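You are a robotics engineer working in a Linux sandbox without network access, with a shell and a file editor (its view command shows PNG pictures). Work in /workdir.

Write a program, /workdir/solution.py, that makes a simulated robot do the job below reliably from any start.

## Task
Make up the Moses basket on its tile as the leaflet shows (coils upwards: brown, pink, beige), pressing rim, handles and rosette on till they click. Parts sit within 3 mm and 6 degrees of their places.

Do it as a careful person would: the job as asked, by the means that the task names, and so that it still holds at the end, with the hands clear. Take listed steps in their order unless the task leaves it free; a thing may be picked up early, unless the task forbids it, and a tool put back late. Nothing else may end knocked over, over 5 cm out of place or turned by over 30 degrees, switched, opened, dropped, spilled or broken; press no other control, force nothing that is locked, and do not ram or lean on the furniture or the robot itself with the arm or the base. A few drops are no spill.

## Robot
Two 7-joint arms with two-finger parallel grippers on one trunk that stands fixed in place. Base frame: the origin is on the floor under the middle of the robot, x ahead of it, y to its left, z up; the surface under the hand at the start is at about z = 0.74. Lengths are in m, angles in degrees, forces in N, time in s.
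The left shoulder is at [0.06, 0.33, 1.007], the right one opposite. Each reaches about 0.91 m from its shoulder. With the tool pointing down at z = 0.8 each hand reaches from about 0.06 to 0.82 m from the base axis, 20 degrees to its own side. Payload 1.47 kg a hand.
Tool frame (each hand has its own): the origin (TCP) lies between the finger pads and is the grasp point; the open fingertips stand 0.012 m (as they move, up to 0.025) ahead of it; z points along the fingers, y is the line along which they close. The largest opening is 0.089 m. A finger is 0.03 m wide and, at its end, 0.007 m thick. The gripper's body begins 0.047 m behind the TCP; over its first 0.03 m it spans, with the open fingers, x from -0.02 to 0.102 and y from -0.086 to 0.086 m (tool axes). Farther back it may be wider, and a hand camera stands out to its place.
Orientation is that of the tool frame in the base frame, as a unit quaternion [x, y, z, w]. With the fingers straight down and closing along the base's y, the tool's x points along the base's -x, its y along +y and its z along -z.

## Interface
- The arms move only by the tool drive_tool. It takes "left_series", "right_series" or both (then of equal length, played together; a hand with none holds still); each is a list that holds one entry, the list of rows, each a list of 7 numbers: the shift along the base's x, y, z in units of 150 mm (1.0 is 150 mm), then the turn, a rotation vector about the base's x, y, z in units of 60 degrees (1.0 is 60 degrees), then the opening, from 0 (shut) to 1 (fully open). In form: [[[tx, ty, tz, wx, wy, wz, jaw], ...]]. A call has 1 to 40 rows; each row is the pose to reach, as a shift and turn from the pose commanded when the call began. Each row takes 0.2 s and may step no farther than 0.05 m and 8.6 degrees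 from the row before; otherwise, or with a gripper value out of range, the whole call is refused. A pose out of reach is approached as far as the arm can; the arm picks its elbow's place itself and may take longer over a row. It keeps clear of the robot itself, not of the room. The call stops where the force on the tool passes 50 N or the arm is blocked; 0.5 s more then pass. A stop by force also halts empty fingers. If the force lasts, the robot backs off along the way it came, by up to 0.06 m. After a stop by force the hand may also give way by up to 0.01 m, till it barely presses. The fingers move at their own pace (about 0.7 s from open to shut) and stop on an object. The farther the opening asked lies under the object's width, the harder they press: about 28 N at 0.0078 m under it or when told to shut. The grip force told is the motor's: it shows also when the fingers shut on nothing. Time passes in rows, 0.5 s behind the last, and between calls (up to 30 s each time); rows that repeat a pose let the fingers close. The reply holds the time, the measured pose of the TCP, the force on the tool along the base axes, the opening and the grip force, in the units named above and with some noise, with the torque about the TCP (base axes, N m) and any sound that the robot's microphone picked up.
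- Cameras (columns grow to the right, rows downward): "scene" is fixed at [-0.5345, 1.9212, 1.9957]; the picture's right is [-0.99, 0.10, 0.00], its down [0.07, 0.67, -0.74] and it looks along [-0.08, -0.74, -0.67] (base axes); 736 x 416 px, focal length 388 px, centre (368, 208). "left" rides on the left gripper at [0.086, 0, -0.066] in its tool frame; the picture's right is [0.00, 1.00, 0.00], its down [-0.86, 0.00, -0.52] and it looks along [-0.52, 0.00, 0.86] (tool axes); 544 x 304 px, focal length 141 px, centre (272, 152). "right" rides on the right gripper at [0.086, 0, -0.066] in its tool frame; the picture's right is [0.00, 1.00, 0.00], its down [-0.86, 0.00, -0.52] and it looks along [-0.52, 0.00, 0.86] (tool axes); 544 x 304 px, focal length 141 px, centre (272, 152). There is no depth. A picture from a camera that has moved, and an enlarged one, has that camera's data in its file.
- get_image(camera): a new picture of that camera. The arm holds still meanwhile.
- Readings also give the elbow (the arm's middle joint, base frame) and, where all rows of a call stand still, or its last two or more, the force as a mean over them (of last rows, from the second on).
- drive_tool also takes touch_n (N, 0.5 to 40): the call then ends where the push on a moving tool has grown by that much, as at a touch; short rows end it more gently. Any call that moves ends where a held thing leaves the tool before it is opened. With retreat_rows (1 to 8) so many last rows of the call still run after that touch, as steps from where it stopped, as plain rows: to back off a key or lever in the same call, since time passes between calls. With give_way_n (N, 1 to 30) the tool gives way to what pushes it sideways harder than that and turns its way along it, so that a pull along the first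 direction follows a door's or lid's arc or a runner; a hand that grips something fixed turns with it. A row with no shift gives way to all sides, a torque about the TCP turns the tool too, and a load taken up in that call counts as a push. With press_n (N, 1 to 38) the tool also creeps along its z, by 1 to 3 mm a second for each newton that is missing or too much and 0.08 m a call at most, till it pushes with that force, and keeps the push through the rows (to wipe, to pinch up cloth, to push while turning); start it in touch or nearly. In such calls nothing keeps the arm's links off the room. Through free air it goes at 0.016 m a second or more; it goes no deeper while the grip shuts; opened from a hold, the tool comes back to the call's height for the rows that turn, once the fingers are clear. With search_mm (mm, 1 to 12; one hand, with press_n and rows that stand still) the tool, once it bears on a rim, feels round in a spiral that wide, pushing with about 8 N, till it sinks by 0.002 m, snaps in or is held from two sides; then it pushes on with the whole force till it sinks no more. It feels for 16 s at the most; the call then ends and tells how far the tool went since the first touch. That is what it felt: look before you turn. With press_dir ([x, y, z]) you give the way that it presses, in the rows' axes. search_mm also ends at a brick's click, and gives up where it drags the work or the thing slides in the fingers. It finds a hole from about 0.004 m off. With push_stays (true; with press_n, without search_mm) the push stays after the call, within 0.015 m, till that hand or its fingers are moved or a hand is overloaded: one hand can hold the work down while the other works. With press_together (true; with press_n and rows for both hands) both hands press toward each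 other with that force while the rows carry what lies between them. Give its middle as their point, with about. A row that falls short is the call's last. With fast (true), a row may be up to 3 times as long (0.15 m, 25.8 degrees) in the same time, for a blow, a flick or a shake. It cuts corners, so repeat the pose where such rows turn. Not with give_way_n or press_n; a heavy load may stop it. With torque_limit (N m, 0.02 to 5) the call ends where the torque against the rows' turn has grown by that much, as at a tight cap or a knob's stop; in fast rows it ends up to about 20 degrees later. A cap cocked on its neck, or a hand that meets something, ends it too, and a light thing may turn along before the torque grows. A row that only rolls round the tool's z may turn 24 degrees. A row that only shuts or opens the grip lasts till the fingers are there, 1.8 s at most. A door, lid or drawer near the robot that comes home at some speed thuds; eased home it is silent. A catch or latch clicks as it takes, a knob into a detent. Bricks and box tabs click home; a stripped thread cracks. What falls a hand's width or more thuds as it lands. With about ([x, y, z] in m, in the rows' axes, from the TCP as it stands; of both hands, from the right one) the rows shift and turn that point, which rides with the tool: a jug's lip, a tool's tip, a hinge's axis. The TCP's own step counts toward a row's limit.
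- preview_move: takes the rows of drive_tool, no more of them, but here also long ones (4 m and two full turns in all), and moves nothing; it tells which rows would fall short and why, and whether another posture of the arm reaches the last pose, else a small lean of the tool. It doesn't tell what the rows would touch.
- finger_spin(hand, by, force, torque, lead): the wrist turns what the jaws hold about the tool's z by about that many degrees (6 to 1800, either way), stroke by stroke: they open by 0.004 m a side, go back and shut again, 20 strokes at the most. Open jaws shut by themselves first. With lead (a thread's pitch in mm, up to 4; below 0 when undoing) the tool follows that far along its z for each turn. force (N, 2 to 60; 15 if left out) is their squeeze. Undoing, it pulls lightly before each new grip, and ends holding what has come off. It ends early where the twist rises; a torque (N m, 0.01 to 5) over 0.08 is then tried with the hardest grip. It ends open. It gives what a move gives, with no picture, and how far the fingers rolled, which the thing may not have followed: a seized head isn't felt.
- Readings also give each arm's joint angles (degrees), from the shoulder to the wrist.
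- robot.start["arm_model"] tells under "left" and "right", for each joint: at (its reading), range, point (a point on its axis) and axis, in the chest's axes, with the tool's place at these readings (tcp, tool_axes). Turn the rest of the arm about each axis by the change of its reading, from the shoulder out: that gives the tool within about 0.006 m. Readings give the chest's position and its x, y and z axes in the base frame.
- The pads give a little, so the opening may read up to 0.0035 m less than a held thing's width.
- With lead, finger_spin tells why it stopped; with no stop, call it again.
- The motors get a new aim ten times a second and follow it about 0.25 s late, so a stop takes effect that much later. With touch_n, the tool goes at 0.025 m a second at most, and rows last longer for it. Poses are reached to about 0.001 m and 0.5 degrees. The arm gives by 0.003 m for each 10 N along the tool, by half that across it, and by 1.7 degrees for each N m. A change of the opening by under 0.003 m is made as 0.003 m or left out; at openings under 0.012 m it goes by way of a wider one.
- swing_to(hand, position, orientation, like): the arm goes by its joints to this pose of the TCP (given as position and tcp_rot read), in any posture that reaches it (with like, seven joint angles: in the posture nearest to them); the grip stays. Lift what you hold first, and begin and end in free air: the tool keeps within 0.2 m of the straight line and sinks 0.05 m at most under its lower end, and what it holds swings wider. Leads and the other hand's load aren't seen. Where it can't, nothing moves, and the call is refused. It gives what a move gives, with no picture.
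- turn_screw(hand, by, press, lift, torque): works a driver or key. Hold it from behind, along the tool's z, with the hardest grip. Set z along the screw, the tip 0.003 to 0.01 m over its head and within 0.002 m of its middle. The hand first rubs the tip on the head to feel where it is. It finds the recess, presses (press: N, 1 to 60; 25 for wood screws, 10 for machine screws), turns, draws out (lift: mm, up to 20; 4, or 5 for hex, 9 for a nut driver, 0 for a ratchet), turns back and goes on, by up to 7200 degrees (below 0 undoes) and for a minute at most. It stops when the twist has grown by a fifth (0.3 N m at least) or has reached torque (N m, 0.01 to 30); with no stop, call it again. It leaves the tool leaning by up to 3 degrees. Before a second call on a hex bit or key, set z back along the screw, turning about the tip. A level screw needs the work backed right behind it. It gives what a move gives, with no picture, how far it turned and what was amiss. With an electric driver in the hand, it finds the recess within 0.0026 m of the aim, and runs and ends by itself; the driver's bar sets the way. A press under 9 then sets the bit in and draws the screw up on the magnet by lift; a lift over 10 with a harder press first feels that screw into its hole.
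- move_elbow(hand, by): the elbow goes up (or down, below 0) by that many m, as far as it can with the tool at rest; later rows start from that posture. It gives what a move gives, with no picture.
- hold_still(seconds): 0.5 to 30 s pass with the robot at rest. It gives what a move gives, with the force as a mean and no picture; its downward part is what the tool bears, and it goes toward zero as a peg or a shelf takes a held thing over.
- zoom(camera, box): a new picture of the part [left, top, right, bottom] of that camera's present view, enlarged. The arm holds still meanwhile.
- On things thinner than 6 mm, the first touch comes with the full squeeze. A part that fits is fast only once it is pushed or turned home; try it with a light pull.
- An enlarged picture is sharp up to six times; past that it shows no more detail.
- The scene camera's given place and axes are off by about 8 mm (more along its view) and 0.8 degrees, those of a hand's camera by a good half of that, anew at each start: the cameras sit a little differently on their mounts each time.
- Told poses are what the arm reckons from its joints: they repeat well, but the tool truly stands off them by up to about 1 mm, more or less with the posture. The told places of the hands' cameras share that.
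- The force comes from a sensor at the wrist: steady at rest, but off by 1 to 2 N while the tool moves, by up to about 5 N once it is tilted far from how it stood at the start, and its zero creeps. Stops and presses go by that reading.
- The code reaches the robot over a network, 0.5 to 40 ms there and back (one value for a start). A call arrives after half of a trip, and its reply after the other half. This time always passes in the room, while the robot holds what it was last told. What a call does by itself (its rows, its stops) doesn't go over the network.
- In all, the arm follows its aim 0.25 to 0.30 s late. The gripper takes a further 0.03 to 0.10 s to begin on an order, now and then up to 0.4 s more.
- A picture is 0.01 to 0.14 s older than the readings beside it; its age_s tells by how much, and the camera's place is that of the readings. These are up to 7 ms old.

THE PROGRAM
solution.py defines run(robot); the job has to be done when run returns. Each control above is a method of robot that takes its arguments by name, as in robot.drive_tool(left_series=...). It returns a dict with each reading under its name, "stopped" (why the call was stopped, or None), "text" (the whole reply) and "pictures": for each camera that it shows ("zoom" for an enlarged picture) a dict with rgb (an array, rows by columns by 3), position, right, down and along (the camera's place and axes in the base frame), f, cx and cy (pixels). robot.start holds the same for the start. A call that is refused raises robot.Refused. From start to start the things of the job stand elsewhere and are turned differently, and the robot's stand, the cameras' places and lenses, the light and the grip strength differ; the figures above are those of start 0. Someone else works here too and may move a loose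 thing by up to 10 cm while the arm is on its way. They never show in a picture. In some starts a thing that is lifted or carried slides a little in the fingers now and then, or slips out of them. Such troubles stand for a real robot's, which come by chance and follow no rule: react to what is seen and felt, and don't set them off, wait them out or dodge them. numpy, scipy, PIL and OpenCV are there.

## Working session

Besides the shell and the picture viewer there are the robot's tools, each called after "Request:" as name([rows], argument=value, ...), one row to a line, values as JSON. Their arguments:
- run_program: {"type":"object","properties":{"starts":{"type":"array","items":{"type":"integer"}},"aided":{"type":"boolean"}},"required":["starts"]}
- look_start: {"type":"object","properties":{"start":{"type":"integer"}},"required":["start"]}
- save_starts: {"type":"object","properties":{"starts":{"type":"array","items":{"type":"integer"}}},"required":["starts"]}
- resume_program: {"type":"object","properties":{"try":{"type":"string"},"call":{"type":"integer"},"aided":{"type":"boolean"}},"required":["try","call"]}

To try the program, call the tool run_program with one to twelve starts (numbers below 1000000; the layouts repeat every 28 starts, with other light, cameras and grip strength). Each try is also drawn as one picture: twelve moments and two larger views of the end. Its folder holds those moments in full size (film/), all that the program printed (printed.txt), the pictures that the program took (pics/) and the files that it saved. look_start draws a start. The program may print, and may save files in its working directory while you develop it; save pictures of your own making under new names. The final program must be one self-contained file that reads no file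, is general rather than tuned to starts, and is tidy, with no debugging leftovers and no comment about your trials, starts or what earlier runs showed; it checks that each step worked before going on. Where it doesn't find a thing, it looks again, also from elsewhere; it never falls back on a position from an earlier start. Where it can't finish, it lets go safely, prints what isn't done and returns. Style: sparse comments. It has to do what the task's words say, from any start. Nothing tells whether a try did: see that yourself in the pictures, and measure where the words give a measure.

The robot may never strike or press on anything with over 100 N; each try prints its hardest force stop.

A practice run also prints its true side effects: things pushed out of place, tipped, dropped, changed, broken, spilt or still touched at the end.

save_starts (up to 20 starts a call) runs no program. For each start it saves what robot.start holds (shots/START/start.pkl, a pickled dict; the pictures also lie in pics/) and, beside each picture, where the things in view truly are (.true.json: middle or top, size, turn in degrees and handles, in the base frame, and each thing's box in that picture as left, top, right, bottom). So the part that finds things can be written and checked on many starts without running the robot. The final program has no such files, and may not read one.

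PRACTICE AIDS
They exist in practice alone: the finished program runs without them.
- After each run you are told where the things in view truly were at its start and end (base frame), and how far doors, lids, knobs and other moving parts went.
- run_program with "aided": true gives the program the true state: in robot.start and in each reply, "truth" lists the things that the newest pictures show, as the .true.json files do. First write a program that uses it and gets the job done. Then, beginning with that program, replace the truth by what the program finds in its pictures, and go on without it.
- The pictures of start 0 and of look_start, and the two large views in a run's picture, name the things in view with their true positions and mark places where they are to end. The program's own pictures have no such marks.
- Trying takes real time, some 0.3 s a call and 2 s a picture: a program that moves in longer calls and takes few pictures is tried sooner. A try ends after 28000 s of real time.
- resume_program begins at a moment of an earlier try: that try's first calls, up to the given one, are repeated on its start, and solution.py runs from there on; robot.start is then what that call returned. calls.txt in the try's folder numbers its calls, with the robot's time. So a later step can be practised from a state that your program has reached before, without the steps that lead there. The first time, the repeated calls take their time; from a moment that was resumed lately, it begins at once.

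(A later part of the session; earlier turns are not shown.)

Request:
run_program(starts=[6,8,12,17,22,23,25,14], aided=true)

```text
start 6: the program ran to its end; ended at 92 s after 57 calls; force stops 0; side effects: none; picture: runs/012_start6/film.png
truly, at the start (base frame, m): hessian lining middle [0.504, 0.338, 0.766], turned -8.0 degrees; brown twine coil middle [0.496, -0.188, 0.75], turned -162.0 degrees; pink twine coil middle [0.756, 0.243, 0.753], turned -45.0 degrees; beige twine coil middle [0.674, -0.133, 0.753], turned 77.0 degrees; oval mattress middle [0.611, 0.209, 0.758], turned 89.0 degrees; tiny pillow middle [0.663, 0.369, 0.754], turned 160.0 degrees; gingham quilt middle [0.765, -0.179, 0.753], turned 56.0 degrees; gingham hood middle [0.715, -0.349, 0.765], turned 168.0 degrees; pinned rim middle [0.754, 0.031, 0.756], turned -94.0 degrees; twine handle middle [0.605, 0.291, 0.752], turned 104.0 degrees; twine handle middle [0.577, -0.182, 0.752], turned 124.0 degrees; small marble tile middle [0.6, 0.02, 0.756], turned -90.0 degrees; green project board middle [0.685, 0.02, 0.747], turned -90.0 degrees
truly, at the end (base frame, m): hessian lining middle [0.504, 0.338, 0.766], turned -8.0 degrees; brown twine coil middle [0.496, -0.188, 0.75], turned -162.0 degrees; pink twine coil middle [0.756, 0.243, 0.753], turned -45.0 degrees; beige twine coil middle [0.674, -0.133, 0.753], turned 77.0 degrees; oval mattress middle [0.611, 0.209, 0.758], turned 89.0 degrees; tiny pillow middle [0.663, 0.369, 0.754], turned 160.0 degrees; gingham quilt middle [0.765, -0.179, 0.753], turned 56.0 degrees; gingham hood middle [0.715, -0.349, 0.765], turned 168.0 degrees; pinned rim middle [0.754, 0.031, 0.756], turned -94.0 degrees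; twine handle middle [0.577, -0.182, 0.752], turned 124.0 degrees
op 88.7   
    drive r 45.8 4 at [569.8  19.3 890.1] err [-0.2  -0.7   0.15] 0.00 F [0.1 0.  0.4] op 88.3   
    drive r 47.2 4 at [570.   19.9 939.5] err [ 0.   -0.1  -0.45] 0.00 F [-0.2  0.2  0.3] op 88.7   
    drive r 48.6 4 at [ 570.1   19.5 1000.2] err [ 0.1 -0.5  0.2] 0.00 F [0.1 0.1 0.4] op 88.3   
    swing r 51.1 0 at [ 299.8 -380.5 1080.5] err [-0.2 -0.5  0.5] 0.26 F [0.6 0.  0. ] op 88.3   
    swing l 52.6 0 at [354.9 280.  993.5] err [ 0.29  0.   -0.32] 0.31 F [ 0.1 -0.2  0.2] op 88.7   
    drive l 53.8 3 at [355.  280.  993.8] err [ 0.39  0.   -0.02] 0.06 F [-0.3 -0.1  0. ] op 88.7   
    swing l 55.9 0 at [624.8 280.1 994.1] err [0.19 0.1  0.28] 0.06 F [-0.2 -0.2 -0.1] op 88.7   
    drive l 57.1 3 at [624.8 280.3 993.9] err [0.19 0.3  0.08] 0.06 F [ 0.1  0.  -0.2] op 88.7   
    drive l 61.2 17 at [600.   18.5 838.6] err [0.   0.14 0.21] 0.16 F [-0.1  0.1 -0.2] op 88.7   
    drive l 63.0 6 at [599.9  85.8 952.7] err [-0.1   0.28 -0.12] 0.09 F [-0.1 -0.2 -0.4] op 88.7   
    drive l 67.0 17 at [601.4  19.8 838.5] err [-0.24 -0.2   0.11] 0.16 F [-0.3 -0.1 -0.4] op 88.7   
    drive l 69.1 7 at [550.3  20.3 822.3] err [ 0.16  0.3  -0.32] 0.21 F [-0.2 -0.2 -0.3] op 88.7   
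    drive l 73.3 18 at [600.4  21.8 838.1] err [ 0.4   0.16 -0.29] 0.18 F [-0.3  0.2  0. ] op 88.7   
    drive l 75.0 5 at [600.  -50.5 829.2] err [0.   0.   0.31] 0.18 F [ 0.1 -0.1 -0.3] op 88.7   
    drive l 79.0 17 at [570.5  20.2 790. ] err [0.5  0.2  0.05] 0.26 F [-0.2  0.2 -0.1] op 19.9   
    drive l 82.8 21 at [570.4  19.9 785.1] err [ 0.4  -0.1   5.15] 0.26 F [-0.2 -0.1  0.6] op 19.9 {'touch_n': 3} stopped in row 16 (left hand): the force on the tool changed by as much as was asked; the commanded pose now lies on the row's line, as far along as the tool got ["stopped in row 16 (left hand): the force on the tool changed by as much as was asked; the commanded pose now lies on the row's line, as far along as the tool got"]
(np.float64(0.7601500236406671), np.float64(0.2))
    drive l 85.2 4 at [569.6  20.3 839.4] err [-0.4   0.3  -0.55] 0.32 F [-0.2 -0.2 -0.1] op 88.7   
    drive l 86.6 4 at [569.3  19.8 889.6] err [-0.7  -0.2  -0.35] 0.34 F [ 0.   0.  -0.1] op 88.7   
    drive l 88.0 4 at [569.4  20.6 940.3] err [-0.6   0.6   0.35] 0.34 F [ 0.3  0.3 -0.1] op 88.7   
    drive l 89.4 4 at [ 569.3   20.1 1000. ] err [-0.7  0.1  0. ] 0.34 F [-0.1  0.2  0. ] op 88.7   
    swing l 91.5 0 at [ 299.5  449.6 1080.3] err [-0.5 -0.4  0.3] 0.34 F [0.  0.2 0. ] op 88.7

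start 8: the program ran to its end; ended at 70 s after 45 calls; force stops 0; side effects: none; picture: runs/012_start8/film.png
truly, at the start (base frame, m): hessian lining middle [0.593, 0.168, 0.768], turned -7.0 degrees; brown twine coil middle [0.496, -0.392, 0.75], turned 134.0 degrees; pink twine coil middle [0.675, -0.005, 0.753], turned -90.0 degrees; beige twine coil middle [0.67, -0.355, 0.753], turned -90.0 degrees; oval mattress middle [0.81, -0.016, 0.758], turned -84.0 degrees; tiny pillow middle [0.691, 0.068, 0.754], turned 105.0 degrees; gingham quilt middle [0.743, -0.129, 0.753], turned 103.0 degrees; gingham hood middle [0.798, -0.412, 0.765], turned -85.0 degrees; pinned rim middle [0.779, -0.252, 0.756], turned -138.0 degrees; twine handle middle [0.395, 0.005, 0.743], turned 132.0 degrees; twine handle middle [0.454, -0.125, 0.743], turned 7.0 degrees; small marble tile middle [0.6, -0.18, 0.756], turned -90.0 degrees; green project board middle [0.685, -0.18, 0.747], turned -90.0 degrees
truly, at the end (base frame, m): hessian lining middle [0.593, 0.168, 0.768], turned -7.0 degrees; brown twine coil middle [0.496, -0.392, 0.75], turned 134.0 degrees; pink twine coil middle [0.675, -0.005, 0.753], turned -90.0 degrees; beige twine coil middle [0.67, -0.355, 0.753], turned -90.0 degrees; oval mattress middle [0.81, -0.016, 0.758], turned -84.0 degrees; gingham hood middle [0.798, -0.412, 0.765], turned -85.0 degrees; pinned rim middle [0.779, -0.252, 0.756], turned -138.0 degrees; twine handle middle [0.395, 0.005, 0.743], turned 132.0 degrees; twine handle middle [0.454, -0.125, 0.743], turned 7.0 degrees
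ive r 23.5 6 at [ 599.9 -114.4  952.4] err [-0.1   0.08 -0.42] 0.17 F [-0.1 -0.5  0.3] op 88.9   
    drive r 27.6 17 at [ 601.6 -179.6  837.9] err [-0.04  0.4  -0.49] 0.34 F [-0.1  0.   0.1] op 88.9   
    drive r 29.6 7 at [ 550.2 -179.9  822.6] err [ 0.06  0.1  -0.02] 0.17 F [ 1.  -1.8  0.9] op 88.9   
    drive r 33.8 18 at [ 599.9 -178.6  838.6] err [-0.1  -0.24  0.21] 0.20 F [0. 0. 0.] op 88.9   
    drive r 35.4 5 at [ 599.9 -250.4  828.9] err [-0.1   0.1   0.01] 0.28 F [0. 0. 0.] op 88.9   
    drive r 39.4 17 at [ 569.9 -179.6  790.2] err [-0.1   0.4   0.25] 0.16 F [ 0.2 -0.1  0.3] op 20.1   
    drive r 43.5 21 at [ 570.3 -179.6  784.4] err [0.3  0.4  4.45] 0.16 F [0.1 0.  0.3] op 20.1 {'touch_n': 3} stopped in row 18 (right hand): the force on the tool changed by as much as was asked; the commanded pose now lies on the row's line, as far along as the tool got ["stopped in row 18 (right hand): the force on the tool changed by as much as was asked; the commanded pose now lies on the row's line, as far along as the tool got"]
(np.float64(0.7594520240416143), np.float64(0.2))
    drive r 45.9 4 at [ 569.8 -180.4  840. ] err [-0.2  -0.4   0.05] 0.38 F [0.1 0.  0. ] op 88.9   
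    drive r 47.3 4 at [ 569.2 -180.2  889.7] err [-0.8  -0.2  -0.25] 0.38 F [ 0.1 -0.1  0.1] op 88.9   
    drive r 48.6 4 at [ 569.4 -180.4  939.7] err [-0.6  -0.4  -0.25] 0.38 F [-0.1 -0.1  0.1] op 88.9   
    drive r 50.0 4 at [ 569.6 -180.  1000. ] err [-0.4  0.   0. ] 0.38 F [ 0.  -0.1  0. ] op 88.9   
    swing r 52.0 0 at [ 299.8 -379.9 1080.5] err [-0.2  0.1  0.5] 0.16 F [0.2 0.  0.1] op 88.9   
    swing l 53.6 0 at [354.6 279.4 994.2] err [-0.01 -0.6   0.38] 0.31 F [ 0.1  0.5 -0.5] op 88.9   
    drive l 54.8 3 at [354.7 279.8 994.3] err [ 0.09 -0.2   0.48] 0.21 F [ 0.1  0.3 -0.6] op 88.9   
    swing l 56.8 0 at [624.8 280.3 993.6] err [ 0.19  0.3  -0.22] 0.13 F [ 0.   0.2 -0.2] op 88.9   
    drive l 58.0 3 at [624.6 280.2 993.7] err [-0.01  0.2  -0.12] 0.13 F [ 0.1  0.2 -0.3] op 88.9   
cannot left 90 0
    drive l 61.6 15 at [ 600.  -115.1  952.8] err [ 0.   -0.62 -0.02] 0.27 F [ 0.1  0.2 -0.2] op 88.9   
cannot left 180 0
    drive l 65.5 16 at [ 549.9 -180.1  822.7] err [-0.24 -0.1   0.08] 0.12 F [ 0.4  0.5 -0.7] op 88.9   
cannot left 270 0
cannot left 270 -10
    drive l 67.3 6 at [ 550.  -179.9 1000.6] err [-0.14  0.1   0.6 ] 0.23 F [ 0.3  0.5 -0.7] op 19.8   
    swing l 69.8 0 at [ 299.4  450.3 1080.4] err [-0.6  0.3  0.4] 0.20 F [ 0.2  0.1 -0.2] op 19.8

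start 12: the program ran to its end; ended at 90 s after 57 calls; force stops 0; side effects: none; picture: runs/012_start12/film.png
truly, at the start (base frame, m): hessian lining middle [0.546, 0.224, 0.768], turned -152.0 degrees; brown twine coil middle [0.501, -0.138, 0.75], turned 117.0 degrees; pink twine coil middle [0.675, 0.195, 0.753], turned -90.0 degrees; beige twine coil middle [0.727, -0.059, 0.753], turned -180.0 degrees; oval mattress middle [0.781, 0.202, 0.758], turned 99.0 degrees; tiny pillow middle [0.716, 0.285, 0.754], turned 151.0 degrees; gingham quilt middle [0.64, -0.184, 0.753], turned -117.0 degrees; gingham hood middle [0.762, -0.287, 0.765], turned -122.0 degrees; pinned rim middle [0.757, 0.068, 0.756], turned 158.0 degrees; twine handle middle [0.525, 0.019, 0.751], turned 89.0 degrees; twine handle middle [0.539, -0.337, 0.752], turned -178.0 degrees; small marble tile middle [0.6, 0.02, 0.756], turned -90.0 degrees; green project board middle [0.685, 0.02, 0.747], turned -90.0 degrees
truly, at the end (base frame, m): hessian lining middle [0.546, 0.224, 0.768], turned -152.0 degrees; brown twine coil middle [0.501, -0.138, 0.75], turned 117.0 degrees; pink twine coil middle [0.675, 0.195, 0.753], turned -90.0 degrees; beige twine coil middle [0.727, -0.059, 0.753], turned -180.0 degrees; oval mattress middle [0.781, 0.202, 0.758], turned 99.0 degrees; tiny pillow middle [0.716, 0.285, 0.754], turned 151.0 degrees; gingham quilt middle [0.64, -0.184, 0.753], turned -117.0 degrees; gingham hood middle [0.762, -0.287, 0.765], turned -122.0 degrees; pinned rim middle [0.757, 0.068, 0.756], turned 158.0 degrees; twine handle middle [0.524, 0.019, 0.751], turned 89.0 degrees; twine handle middle [0.539, -0.337, 0.752], turned -178.0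 degrees
88.3   
    drive r 44.1 4 at [569.6  20.2 890.2] err [-0.4   0.2   0.25] 0.43 F [ 0.   0.1 -0.2] op 88.3   
    drive r 45.5 4 at [569.9  19.9 940. ] err [-0.1  -0.1   0.05] 0.41 F [-0.1  0.1  0.2] op 88.3   
    drive r 46.9 4 at [ 569.8   19.7 1000.3] err [-0.2 -0.3  0.3] 0.43 F [-0.5  0.2  0.2] op 88.3   
    swing r 49.2 0 at [ 299.7 -380.4 1079.4] err [-0.3 -0.4 -0.6] 0.36 F [0.  0.2 0.3] op 88.3   
    swing l 50.7 0 at [354.  279.6 993.3] err [-0.61 -0.4  -0.52] 0.37 F [-0.2  0.4  0.2] op 88.8   
    drive l 51.9 3 at [354.1 279.9 993.5] err [-0.51 -0.1  -0.32] 0.30 F [-0.2  0.6  0.1] op 88.8   
    swing l 53.8 0 at [625.1 279.8 993.5] err [ 0.49 -0.2  -0.32] 0.21 F [-0.5  0.5 -0.1] op 88.8   
    drive l 55.0 3 at [624.6 279.4 993.6] err [-0.01 -0.6  -0.22] 0.13 F [-0.6  0.4  0. ] op 88.8   
    drive l 59.1 17 at [600.1  18.2 838.7] err [ 0.1  -0.16  0.31] 0.34 F [-0.2  0.1  0.2] op 88.8   
    drive l 60.9 6 at [599.7  85.8 952.4] err [-0.3   0.28 -0.42] 0.09 F [ 0.3  0.1 -0.6] op 88.8   
    drive l 64.9 17 at [601.3  20.  838.7] err [-0.34 -0.    0.31] 0.11 F [-0.2  0.5  0.2] op 88.8   
    drive l 67.0 7 at [550.   20.3 822.8] err [-0.14  0.3   0.18] 0.17 F [-0.9  0.6  0. ] op 88.8   
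    drive l 71.2 18 at [600.   22.2 838.6] err [0.   0.56 0.21] 0.08 F [0.  0.2 0.3] op 88.8   
    drive l 72.8 5 at [599.9 -50.7 828.7] err [-0.1  -0.2  -0.19] 0.21 F [0.  0.  0.4] op 88.8   
    drive l 76.9 17 at [569.7  19.9 790.3] err [-0.3  -0.1   0.35] 0.26 F [-0.1  0.1  0.2] op 19.6   
    drive l 80.9 21 at [569.7  19.3 784.1] err [-0.3  -0.7   4.15] 0.26 F [-0.5  0.2  0.8] op 19.6 {'touch_n': 3} stopped in row 17 (left hand): the force on the tool changed by as much as was asked; the commanded pose now lies on the row's line, as far along as the tool got ["stopped in row 17 (left hand): the force on the tool changed by as much as was asked; the commanded pose now lies on the row's line, as far along as the tool got"]
(np.float64(0.7592473641293673), np.float64(1.2))
    drive l 83.3 4 at [569.9  20.8 839.8] err [-0.1   0.8  -0.15] 0.43 F [-0.4 -0.1  0.2] op 88.3   
    drive l 84.7 4 at [570.   20.6 890.1] err [0.   0.6  0.15] 0.43 F [-0.2  0.1  0.2] op 88.3   
    drive l 86.1 4 at [570.3  20.7 939.8] err [ 0.3   0.7  -0.15] 0.43 F [0.  0.3 0.2] op 88.3   
    drive l 87.5 4 at [ 570.4   20.8 1000.2] err [0.4 0.8 0.2] 0.43 F [0.  0.3 0.1] op 88.3   
    swing l 89.7 0 at [ 299.7  450.1 1079.8] err [-0.3  0.1 -0.2] 0.11 F [-0.4  0.   0.2] op 88.3

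start 17: the program ran to its end; ended at 92 s after 59 calls; force stops 0; side effects: none; picture: runs/012_start17/film.png
truly, at the start (base frame, m): hessian lining middle [0.52, 0.118, 0.768], turned 144.0 degrees; brown twine coil middle [0.451, -0.331, 0.75], turned -169.0 degrees; pink twine coil middle [0.625, 0.145, 0.753], turned -90.0 degrees; beige twine coil middle [0.62, -0.205, 0.753], turned -90.0 degrees; oval mattress middle [0.724, 0.092, 0.758], turned -127.0 degrees; tiny pillow middle [0.668, 0.334, 0.754], turned -179.0 degrees; gingham quilt middle [0.726, -0.236, 0.753], turned -5.0 degrees; gingham hood middle [0.707, -0.352, 0.765], turned -61.0 degrees; pinned rim middle [0.67, -0.03, 0.756], turned -90.0 degrees; twine handle middle [0.386, 0.013, 0.743], turned -36.0 degrees; twine handle middle [0.527, -0.129, 0.752], turned 140.0 degrees; small marble tile middle [0.55, -0.03, 0.756], turned -90.0 degrees; green project board middle [0.635, -0.03, 0.747], turned -90.0 degrees
truly, at the end (base frame, m): hessian lining middle [0.52, 0.118, 0.768], turned 144.0 degrees; brown twine coil middle [0.451, -0.331, 0.75], turned -169.0 degrees; pink twine coil middle [0.625, 0.145, 0.753], turned -90.0 degrees; beige twine coil middle [0.62, -0.205, 0.753], turned -90.0 degrees; oval mattress middle [0.724, 0.092, 0.758], turned -127.0 degrees; gingham quilt middle [0.726, -0.236, 0.753], turned -5.0 degrees; gingham hood middle [0.707, -0.352, 0.765], turned -61.0 degrees; pinned rim middle [0.67, -0.03, 0.756], turned -90.0 degrees; twine handle middle [0.386, 0.013, 0.743], turned -36.0 degrees; twine handle middle [0.527, -0.129, 0.752], turned 140.0 degrees
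   drive r 46.8 4 at [520.5 -30.1 889.8] err [ 0.5  -0.1  -0.15] 0.28 F [ 0.1  0.  -0.2] op 88.7   
    drive r 48.1 4 at [519.9 -29.9 940.1] err [-0.1   0.1   0.15] 0.26 F [-0.1 -0.1 -0.2] op 88.7   
    drive r 49.5 4 at [ 520.2  -30.1 1000. ] err [ 0.2 -0.1  0. ] 0.26 F [ 0.   0.  -0.1] op 88.7   
    swing r 51.5 0 at [ 299.8 -380.  1080.5] err [-0.2  0.   0.5] 0.16 F [0.1 0.1 0.2] op 88.7   
    swing l 53.0 0 at [354.8 279.9 994.2] err [ 0.19 -0.1   0.38] 0.35 F [-0.2  0.1  0.5] op 88.7   
    drive l 54.1 3 at [354.9 279.8 994. ] err [ 0.29 -0.2   0.18] 0.26 F [-0.2  0.   0.5] op 88.7   
    swing l 56.2 0 at [624.9 280.  994.1] err [0.29 0.   0.28] 0.26 F [ 0.  -0.1  0.4] op 88.7   
    drive l 57.3 3 at [624.6 279.9 994. ] err [-0.01 -0.1   0.18] 0.26 F [-0.3  0.2  0.7] op 88.7   
    drive l 61.3 17 at [550.2 -32.  838. ] err [ 0.2  -0.36 -0.39] 0.30 F [ 0.2 -0.3  0.1] op 88.7   
    drive l 63.1 6 at [550.1  35.3 952.7] err [ 0.1  -0.22 -0.12] 0.09 F [ 0.   0.2 -0.3] op 88.7   
    drive l 67.1 17 at [551.5 -30.1 838.3] err [-0.14 -0.1  -0.09] 0.16 F [-0.1  0.2  0.2] op 88.7   
    drive l 69.1 7 at [499.8 -30.1 822.6] err [-0.34 -0.1  -0.02] 0.21 F [-0.2  0.2  0.5] op 88.7   
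    drive l 73.3 18 at [550.2 -28.4 838.1] err [ 0.2  -0.04 -0.29] 0.20 F [-0.1  0.1  0. ] op 88.7   
    drive l 74.9 5 at [ 550.4 -100.6  828.9] err [ 0.4  -0.1   0.01] 0.17 F [-0.2  0.   0.3] op 88.7   
    drive l 78.8 17 at [520.  -29.7 789.8] err [ 0.    0.3  -0.15] 0.20 F [-0.1  0.2  0.3] op 19.7   
    drive l 83.0 21 at [520.1 -29.9 784. ] err [0.1  0.1  4.05] 0.16 F [ 0.1 -0.3  0.4] op 19.7 {'touch_n': 3} stopped in row 18 (left hand): the force on the tool changed by as much as was asked; the commanded pose now lies on the row's line, as far along as the tool got ["stopped in row 18 (left hand): the force on the tool changed by as much as was asked; the commanded pose now lies on the row's line, as far along as the tool got"]
(np.float64(0.7590482051574965), np.float64(0.9))
    drive l 85.4 4 at [520.1 -29.9 839.9] err [ 0.1   0.1  -0.05] 0.49 F [-0.5  0.  -0.2] op 88.7   
    drive l 86.7 4 at [520.2 -30.1 890.3] err [ 0.2  -0.1   0.35] 0.11 F [-0.1  0.1 -0.2] op 88.7   
    drive l 88.1 4 at [519.6 -30.  939.6] err [-0.4   0.   -0.35] 0.11 F [0. 0. 0.] op 88.7   
    drive l 89.5 4 at [ 520.   -30.1 1000.1] err [ 0.  -0.1  0.1] 0.11 F [-0.2 -0.1 -0.2] op 88.7   
    swing l 91.5 0 at [ 299.9  449.9 1079.7] err [-0.1 -0.1 -0.3] 0.32 F [0.  0.1 0. ] op 88.7

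start 22: the program ran to its end; ended at 92 s after 59 calls; force stops 0; side effects: none; picture: runs/012_start22/film.png
truly, at the start (base frame, m): hessian lining middle [0.381, 0.031, 0.759], turned 61.0 degrees; brown twine coil middle [0.435, -0.187, 0.744], turned -98.0 degrees; pink twine coil middle [0.625, 0.156, 0.753], turned 114.0 degrees; beige twine coil middle [0.628, -0.241, 0.753], turned 179.0 degrees; oval mattress middle [0.729, 0.176, 0.758], turned -56.0 degrees; tiny pillow middle [0.719, 0.297, 0.754], turned -3.0 degrees; gingham quilt middle [0.694, -0.122, 0.753], turned -95.0 degrees; gingham hood middle [0.594, -0.391, 0.765], turned 147.0 degrees; pinned rim middle [0.717, -0.012, 0.756], turned -177.0 degrees; twine handle middle [0.358, 0.167, 0.743], turned 138.0 degrees; twine handle middle [0.496, -0.306, 0.752], turned -124.0 degrees; small marble tile middle [0.55, -0.03, 0.756], turned -90.0 degrees; green project board middle [0.635, -0.03, 0.747], turned -90.0 degrees
truly, at the end (base frame, m): hessian lining middle [0.381, 0.031, 0.759], turned 61.0 degrees; brown twine coil middle [0.435, -0.187, 0.744], turned -98.0 degrees; pink twine coil middle [0.625, 0.156, 0.753], turned 114.0 degrees; beige twine coil middle [0.628, -0.241, 0.753], turned 179.0 degrees; oval mattress middle [0.729, 0.176, 0.758], turned -56.0 degrees; tiny pillow middle [0.719, 0.297, 0.754], turned -3.0 degrees; gingham quilt middle [0.694, -0.122, 0.753], turned -95.0 degrees; gingham hood middle [0.594, -0.391, 0.765], turned 147.0 degrees; pinned rim middle [0.717, -0.012, 0.756], turned -177.0 degrees; twine handle middle [0.358, 0.167, 0.743], turned 138.0 degrees; twine handle middle [0.496, -0.306, 0.752], turned -124.0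 degrees
 
    drive r 46.8 4 at [520.2 -30.5 890.4] err [ 0.2  -0.5   0.45] 0.41 F [-0.1  0.2  0.5] op 88.7   
    drive r 48.2 4 at [520.7 -30.5 940.1] err [ 0.7  -0.5   0.15] 0.41 F [-0.2  0.   0.4] op 88.7   
    drive r 49.5 4 at [ 520.4  -30.4 1000.3] err [ 0.4 -0.4  0.3] 0.36 F [-0.1 -0.1  0.4] op 88.7   
    swing r 52.3 0 at [ 300.2 -380.2 1079.7] err [ 0.2 -0.2 -0.3] 0.11 F [-0.4 -0.2  0.5] op 88.7   
    swing l 53.8 0 at [354.9 279.7 994.3] err [ 0.29 -0.3   0.48] 0.37 F [0.1 0.2 0.1] op 88.7   
    drive l 55.0 3 at [354.6 279.8 993.9] err [-0.01 -0.2   0.08] 0.30 F [-0.1  0.3  0.2] op 88.7   
    swing l 56.8 0 at [625.3 280.7 993.6] err [ 0.69  0.7  -0.22] 0.21 F [-0.3  0.   0. ] op 88.7   
    drive l 58.0 3 at [624.3 279.6 993.9] err [-0.31 -0.4   0.08] 0.13 F [-0.3  0.   0.2] op 88.7   
    drive l 62.0 17 at [549.7 -31.6 838.7] err [-0.3   0.04  0.31] 0.30 F [0.  0.1 0.3] op 88.7   
    drive l 63.7 6 at [549.9  35.6 952.9] err [-0.1   0.08  0.08] 0.20 F [ 0.2  0.  -0.1] op 88.7   
    drive l 67.7 17 at [551.3 -29.6 838.1] err [-0.34  0.4  -0.29] 0.11 F [ 0.2  0.1 -0.1] op 88.7   
    drive l 69.7 7 at [500.  -29.5 822.9] err [-0.14  0.5   0.28] 0.17 F [-0.4 -0.2 -0.1] op 88.7   
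    drive l 73.9 18 at [549.9 -28.5 838.3] err [-0.1  -0.14 -0.09] 0.11 F [ 0.   0.2 -0.1] op 88.7   
    drive l 75.5 5 at [ 549.8 -100.3  829. ] err [-0.2   0.2   0.11] 0.12 F [-0.1  0.2 -0.1] op 88.7   
    drive l 79.4 17 at [519.5 -29.5 789.4] err [-0.5   0.5  -0.55] 0.26 F [0.1 0.1 0. ] op 19.6   
    drive l 83.3 21 at [519.6 -29.9 784.6] err [-0.4   0.1   4.65] 0.16 F [-0.2  0.2  0.6] op 19.6 {'touch_n': 3} stopped in row 17 (left hand): the force on the tool changed by as much as was asked; the commanded pose now lies on the row's line, as far along as the tool got ["stopped in row 17 (left hand): the force on the tool changed by as much as was asked; the commanded pose now lies on the row's line, as far along as the tool got"]
(np.float64(0.7597473641293673), np.float64(0.2))
    drive l 85.7 4 at [520.3 -30.  840. ] err [0.3  0.   0.05] 0.34 F [-0.2  0.1  0.1] op 88.4   
    drive l 87.0 4 at [520.1 -29.9 889.9] err [ 0.1   0.1  -0.05] 0.34 F [0.1 0.1 0. ] op 88.4   
    drive l 88.4 4 at [520.3 -30.2 940.2] err [ 0.3  -0.2   0.25] 0.34 F [ 0.   0.1 -0.1] op 88.4   
    drive l 89.7 4 at [ 520.4  -29.8 1000.2] err [0.4 0.2 0.2] 0.34 F [-0.1 -0.1  0.2] op 88.4   
    swing l 91.9 0 at [ 299.9  450.2 1079.7] err [-0.1  0.2 -0.3] 0.16 F [0.1 0.2 0.2] op 88.4

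start 23: the program ran to its end; ended at 90 s after 57 calls; force stops 0; side effects: none; picture: runs/012_start23/film.png
truly, at the start (base frame, m): hessian lining middle [0.487, 0.089, 0.768], turned 97.0 degrees; brown twine coil middle [0.45, -0.285, 0.75], turned 161.0 degrees; pink twine coil middle [0.624, 0.059, 0.753], turned -6.0 degrees; beige twine coil middle [0.622, -0.32, 0.753], turned -111.0 degrees; oval mattress middle [0.725, 0.017, 0.758], turned 94.0 degrees; tiny pillow middle [0.724, 0.19, 0.754], turned -115.0 degrees; gingham quilt middle [0.656, -0.224, 0.753], turned 27.0 degrees; gingham hood middle [0.584, -0.452, 0.765], turned -177.0 degrees; pinned rim middle [0.709, -0.115, 0.756], turned -151.0 degrees; twine handle middle [0.457, 0.176, 0.743], turned -81.0 degrees; twine handle middle [0.357, -0.281, 0.743], turned -13.0 degrees; small marble tile middle [0.55, -0.13, 0.756], turned -90.0 degrees; green project board middle [0.635, -0.13, 0.747], turned -90.0 degrees
truly, at the end (base frame, m): hessian lining middle [0.487, 0.089, 0.768], turned 97.0 degrees; brown twine coil middle [0.45, -0.285, 0.75], turned 161.0 degrees; pink twine coil middle [0.624, 0.059, 0.753], turned -6.0 degrees; beige twine coil middle [0.622, -0.32, 0.753], turned -111.0 degrees; oval mattress middle [0.725, 0.017, 0.758], turned 94.0 degrees; tiny pillow middle [0.724, 0.19, 0.754], turned -115.0 degrees; gingham quilt middle [0.656, -0.224, 0.753], turned 27.0 degrees; gingham hood middle [0.584, -0.452, 0.765], turned -177.0 degrees; pinned rim middle [0.709, -0.115, 0.756], turned -151.0 degrees; twine handle middle [0.457, 0.176, 0.743], turned -81.0 degrees; twine handle middle [0.357, -0.281, 0.743], turned -13.0 degrees
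  839.6] err [ 0.2   0.2  -0.35] 0.11 F [ 0.  -0.3 -0.2] op 88.7   
    drive r 46.4 4 at [ 520.  -129.5  889.9] err [ 0.    0.5  -0.05] 0.11 F [0. 0. 0.] op 88.7   
    drive r 47.7 4 at [ 520.4 -129.7  940. ] err [0.4  0.3  0.05] 0.11 F [-0.1  0.3 -0.2] op 88.7   
    drive r 49.1 4 at [ 519.8 -129.9  999.6] err [-0.2  0.1 -0.4] 0.11 F [-0.1  0.2 -0.1] op 88.7   
    swing r 51.0 0 at [ 299.9 -380.2 1080. ] err [-0.1 -0.2  0. ] 0.28 F [ 0.1  0.3 -0.1] op 88.7   
    swing l 52.6 0 at [354.6 279.2 993.6] err [-0.01 -0.8  -0.22] 0.24 F [ 0.   0.4 -0.4] op 88.7   
    drive l 53.8 3 at [354.8 279.6 994. ] err [ 0.19 -0.4   0.18] 0.06 F [-0.1  0.6 -0.3] op 88.7   
    swing l 55.8 0 at [624.6 280.3 993.6] err [-0.01  0.3  -0.22] 0.13 F [-0.2  0.4  0. ] op 88.7   
    drive l 57.0 3 at [624.5 280.4 993.5] err [-0.11  0.4  -0.32] 0.21 F [-0.2  0.3  0. ] op 88.7   
    drive l 61.0 17 at [ 549.8 -131.1  838.7] err [-0.2   0.54  0.31] 0.16 F [0.  0.1 0.1] op 88.7   
    drive l 62.9 6 at [549.8 -64.5 952.5] err [-0.2  -0.02 -0.32] 0.21 F [0.1 0.3 0. ] op 88.7   
    drive l 66.9 17 at [ 551.6 -130.5  838.2] err [-0.04 -0.5  -0.19] 0.26 F [0.1 0.5 0.1] op 88.7   
    drive l 68.9 7 at [ 499.7 -129.9  822.7] err [-0.44  0.1   0.08] 0.24 F [-0.3  0.6 -0.3] op 88.7   
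    drive l 73.2 18 at [ 549.8 -128.2  838.2] err [-0.2   0.16 -0.19] 0.30 F [-0.1  0.   0.1] op 88.7   
cannot left 270 -10
    drive l 77.0 16 at [ 520.  -129.7  789.8] err [ 0.    0.3  -0.15] 0.28 F [ 0.1 -0.2  0. ] op 19.6   
    drive l 80.7 21 at [ 519.8 -129.9  785. ] err [-0.2   0.1   5.05] 0.26 F [ 0.2 -0.1  0.3] op 19.6 {'touch_n': 3} stopped in row 16 (left hand): the force on the tool changed by as much as was asked; the commanded pose now lies on the row's line, as far along as the tool got ["stopped in row 16 (left hand): the force on the tool changed by as much as was asked; the commanded pose now lies on the row's line, as far along as the tool got"]
(np.float64(0.7600473641293674), np.float64(0.3))
    drive l 83.1 4 at [ 520.1 -129.9  839.8] err [ 0.1   0.1  -0.15] 0.26 F [0.  0.2 0.2] op 88.4   
    drive l 84.5 4 at [ 520.  -130.   890.5] err [0.   0.   0.55] 0.26 F [0.  0.1 0.1] op 88.4   
    drive l 85.9 4 at [ 520.4 -130.   939.5] err [ 0.4   0.   -0.45] 0.26 F [0.  0.3 0.1] op 88.4   
    drive l 87.2 4 at [ 520.2 -129.6 1000. ] err [0.2 0.4 0. ] 0.26 F [0.  0.4 0. ] op 88.4   
    swing l 89.7 0 at [ 299.8  450.3 1079.7] err [-0.2  0.3 -0.3] 0.23 F [-0.1  0.1  0.1] op 88.4

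start 25: the program ran to its end; ended at 90 s after 57 calls; force stops 0; side effects: none; picture: runs/012_start25/film.png
truly, at the start (base frame, m): hessian lining middle [0.549, 0.241, 0.768], turned -97.0 degrees; brown twine coil middle [0.48, -0.396, 0.753], turned 78.0 degrees; pink twine coil middle [0.581, 0.079, 0.753], turned -80.0 degrees; beige twine coil middle [0.721, -0.259, 0.753], turned -11.0 degrees; oval mattress middle [0.742, -0.001, 0.758], turned 167.0 degrees; tiny pillow middle [0.676, 0.205, 0.754], turned -159.0 degrees; gingham quilt middle [0.748, -0.127, 0.753], turned 124.0 degrees; gingham hood middle [0.709, -0.374, 0.765], turned 20.0 degrees; pinned rim middle [0.67, -0.13, 0.756], turned -90.0 degrees; twine handle middle [0.476, 0.106, 0.75], turned -4.0 degrees; twine handle middle [0.455, -0.163, 0.743], turned -42.0 degrees; small marble tile middle [0.55, -0.13, 0.756], turned -90.0 degrees; green project board middle [0.635, -0.13, 0.747], turned -90.0 degrees
truly, at the end (base frame, m): hessian lining middle [0.549, 0.241, 0.768], turned -97.0 degrees; brown twine coil middle [0.48, -0.396, 0.753], turned 78.0 degrees; pink twine coil middle [0.581, 0.079, 0.753], turned -80.0 degrees; beige twine coil middle [0.721, -0.259, 0.753], turned -11.0 degrees; oval mattress middle [0.742, -0.001, 0.758], turned 167.0 degrees; tiny pillow middle [0.676, 0.205, 0.754], turned -159.0 degrees; gingham quilt middle [0.748, -0.127, 0.753], turned 124.0 degrees; gingham hood middle [0.709, -0.374, 0.765], turned 20.0 degrees; pinned rim middle [0.67, -0.13, 0.756], turned -90.0 degrees; twine handle middle [0.476, 0.106, 0.75], turned -5.0 degrees; twine handle middle [0.455, -0.163, 0.743], turned -42.0 degrees
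9.7 -130.   839.5] err [-0.3   0.   -0.45] 0.38 F [0.3 0.3 0.1] op 88.8   
    drive r 46.3 4 at [ 519.7 -129.9  889.8] err [-0.3   0.1  -0.15] 0.38 F [0.3 0.  0.1] op 88.8   
    drive r 47.7 4 at [ 520.1 -130.2  940.1] err [ 0.1  -0.2   0.15] 0.38 F [ 0.3  0.2 -0.1] op 88.8   
    drive r 49.0 4 at [ 519.3 -129.6 1000.3] err [-0.7  0.4  0.3] 0.38 F [0.2 0.  0.2] op 88.8   
    swing r 50.9 0 at [ 299.3 -380.  1079.7] err [-0.7  0.  -0.3] 0.28 F [0.7 0.2 0.2] op 88.8   
    swing l 52.5 0 at [355.  280.  993.4] err [ 0.39  0.   -0.42] 0.34 F [0.  0.  0.8] op 88.8   
    drive l 53.6 3 at [355.  280.2 993.5] err [ 0.39  0.2  -0.32] 0.17 F [0.4 0.1 0.7] op 88.8   
    swing l 55.6 0 at [624.7 280.4 993.8] err [ 0.09  0.4  -0.02] 0.06 F [-0.2  0.1  0.7] op 88.8   
    drive l 56.8 3 at [624.4 280.3 994.1] err [-0.21  0.3   0.28] 0.17 F [0.1 0.1 0.8] op 88.8   
    drive l 60.8 17 at [ 550.3 -131.5  838.8] err [0.3  0.14 0.41] 0.26 F [-0.1 -0.2  0.4] op 88.8   
    drive l 62.6 6 at [549.6 -64.1 952.5] err [-0.4   0.38 -0.32] 0.26 F [0.1 0.1 0.9] op 88.8   
    drive l 66.6 17 at [ 551.3 -129.4  838.6] err [-0.34  0.6   0.21] 0.26 F [ 0.  -0.2  0.3] op 88.8   
    drive l 68.6 7 at [ 500.2 -129.5  822.9] err [0.06 0.5  0.28] 0.26 F [0.6 0.2 0.9] op 88.8   
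    drive l 72.8 18 at [ 550.4 -127.9  838.9] err [0.4  0.46 0.51] 0.18 F [ 0.1 -0.4  0.2] op 88.8   
cannot left 270 -10
    drive l 76.6 16 at [ 519.6 -129.9  789.7] err [-0.4   0.1  -0.25] 0.20 F [-0.1  0.2  0.6] op 19.5   
    drive l 80.6 21 at [ 519.9 -130.2  784.2] err [-0.1  -0.2   4.25] 0.20 F [ 0.  -0.1  1.5] op 19.5 {'touch_n': 3} stopped in row 17 (left hand): the force on the tool changed by as much as was asked; the commanded pose now lies on the row's line, as far along as the tool got ["stopped in row 17 (left hand): the force on the tool changed by as much as was asked; the commanded pose now lies on the row's line, as far along as the tool got"]
(np.float64(0.759246568574056), np.float64(0.9))
    drive l 83.0 4 at [ 520.5 -129.7  839.8] err [ 0.5   0.3  -0.15] 0.36 F [ 0.2 -0.3  0.5] op 88.8   
    drive l 84.3 4 at [ 520.  -129.4  890.2] err [0.   0.6  0.25] 0.36 F [0.2 0.  0.2] op 88.8   
    drive l 85.7 4 at [ 519.5 -129.6  939.9] err [-0.5   0.4  -0.05] 0.36 F [ 0.2 -0.3  0.3] op 88.8   
    drive l 87.0 4 at [ 520.1 -129.2 1000. ] err [0.1 0.8 0. ] 0.36 F [ 0.  -0.2  0.3] op 88.8   
    swing l 89.5 0 at [ 299.8  450.7 1080.1] err [-0.2  0.7  0.1] 0.16 F [ 0.1 -0.3  0.7] op 88.8

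start 14: the program ran to its end; ended at 90 s after 59 calls; force stops 0; side effects: none; picture: runs/012_start14/film.png
truly, at the start (base frame, m): hessian lining middle [0.496, 0.116, 0.768], turned 119.0 degrees; brown twine coil middle [0.546, -0.248, 0.753], turned -91.0 degrees; pink twine coil middle [0.625, 0.145, 0.753], turned -90.0 degrees; beige twine coil middle [0.62, -0.205, 0.753], turned -90.0 degrees; oval mattress middle [0.708, 0.162, 0.758], turned 95.0 degrees; tiny pillow middle [0.772, 0.253, 0.754], turned -47.0 degrees; gingham quilt middle [0.689, -0.182, 0.753], turned 20.0 degrees; gingham hood middle [0.7, -0.337, 0.765], turned 8.0 degrees; pinned rim middle [0.715, -0.001, 0.756], turned 10.0 degrees; twine handle middle [0.47, 0.196, 0.749], turned -69.0 degrees; twine handle middle [0.537, -0.346, 0.752], turned 108.0 degrees; small marble tile middle [0.55, -0.03, 0.756], turned -90.0 degrees; green project board middle [0.635, -0.03, 0.747], turned -90.0 degrees
truly, at the end (base frame, m): hessian lining middle [0.496, 0.116, 0.768], turned 119.0 degrees; brown twine coil middle [0.546, -0.248, 0.753], turned -91.0 degrees; pink twine coil middle [0.625, 0.145, 0.753], turned -90.0 degrees; beige twine coil middle [0.62, -0.205, 0.753], turned -90.0 degrees; oval mattress middle [0.708, 0.162, 0.758], turned 95.0 degrees; gingham quilt middle [0.689, -0.182, 0.753], turned 20.0 degrees; gingham hood middle [0.7, -0.337, 0.765], turned 8.0 degrees; pinned rim middle [0.715, -0.001, 0.756], turned 10.0 degrees; twine handle middle [0.47, 0.196, 0.749], turned -69.0 degrees; twine handle middle [0.537, -0.346, 0.752], turned 108.0 degrees
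.2  0.35] 0.47 F [0.4 0.3 0.1] op 89.0   
    drive r 45.1 4 at [520.  -29.8 889.9] err [ 0.    0.2  -0.05] 0.47 F [ 0.4 -0.4 -0.1] op 89.0   
    drive r 46.4 4 at [520.  -30.6 939.9] err [ 0.   -0.6  -0.05] 0.47 F [0.2 0.  0.1] op 89.0   
    drive r 47.7 4 at [ 519.5  -30.  1000.3] err [-0.5  0.   0.3] 0.47 F [ 0.6 -0.2  0. ] op 89.0   
    swing r 49.8 0 at [ 299.6 -380.1 1079.7] err [-0.4 -0.1 -0.3] 0.28 F [ 0.5 -0.4  0.4] op 89.0   
    swing l 51.3 0 at [354.8 279.7 994.1] err [ 0.19 -0.3   0.28] 0.35 F [-0.2  0.3 -0.1] op 89.0   
    drive l 52.4 3 at [354.9 280.1 994.2] err [0.29 0.1  0.38] 0.13 F [0.2 0.4 0. ] op 89.0   
    swing l 54.5 0 at [625.2 280.1 994.3] err [0.59 0.1  0.48] 0.13 F [-0.1  0.4  0. ] op 89.0   
    drive l 55.6 3 at [624.7 279.9 994.2] err [ 0.09 -0.1   0.38] 0.13 F [ 0.   0.4 -0.1] op 89.0   
    drive l 59.6 17 at [549.7 -31.5 838.4] err [-0.3   0.14  0.01] 0.23 F [-0.1  0.1  0.2] op 89.0   
    drive l 61.3 6 at [550.2  35.8 952.9] err [0.2  0.28 0.08] 0.18 F [0.3 0.3 0.1] op 89.0   
    drive l 65.3 17 at [551.8 -29.6 838.6] err [0.16 0.4  0.21] 0.36 F [ 0.3 -0.2  0. ] op 89.0   
    drive l 67.3 7 at [499.7 -29.8 822.8] err [-0.44  0.2   0.18] 0.24 F [ 0.1  0.6 -0.4] op 89.0   
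    drive l 71.4 18 at [550.5 -28.1 838.5] err [0.5  0.26 0.11] 0.18 F [0.  0.2 0.1] op 89.0   
    drive l 73.0 5 at [ 549.9 -100.5  829.1] err [-0.1   0.    0.21] 0.12 F [0.  0.1 0. ] op 89.0   
    drive l 77.0 17 at [520. -30. 790.] err [0.   0.   0.05] 0.23 F [0.  0.3 0.1] op 19.5   
    drive l 81.0 21 at [519.9 -30.1 784.2] err [-0.1  -0.1   4.25] 0.11 F [0.2 0.3 0.2] op 19.5 {'touch_n': 3} stopped in row 17 (left hand): the force on the tool changed by as much as was asked; the commanded pose now lies on the row's line, as far along as the tool got ["stopped in row 17 (left hand): the force on the tool changed by as much as was asked; the commanded pose now lies on the row's line, as far along as the tool got"]
(np.float64(0.759246568574056), np.float64(0.3))
    drive l 83.3 4 at [519.9 -29.4 840.3] err [-0.1   0.6   0.35] 0.26 F [0.3 0.2 0. ] op 88.3   
    drive l 84.6 4 at [520.2 -30.  890.1] err [0.2  0.   0.15] 0.26 F [0.1 0.3 0.2] op 88.3   
    drive l 86.0 4 at [519.9 -30.3 939.8] err [-0.1  -0.3  -0.15] 0.26 F [ 0.2  0.3 -0.2] op 88.3   
    drive l 87.3 4 at [ 520.   -29.5 1000.2] err [0.  0.5 0.2] 0.26 F [0.1 0.3 0.2] op 88.3   
    swing l 90.1 0 at [ 301.2  449.1 1080.6] err [ 1.2 -0.9  0.6] 0.28 F [0.1 0.3 0. ] op 88.3
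```

```bash
cd /workdir; ls runs
```

```text
003_start1
004_start0
005_start0
006_start0
007_start0
008_start0
009_start0
010_start0
011_start0
012_start12
012_start14
012_start17
012_start22
012_start23
012_start25
012_start6
012_start8
```

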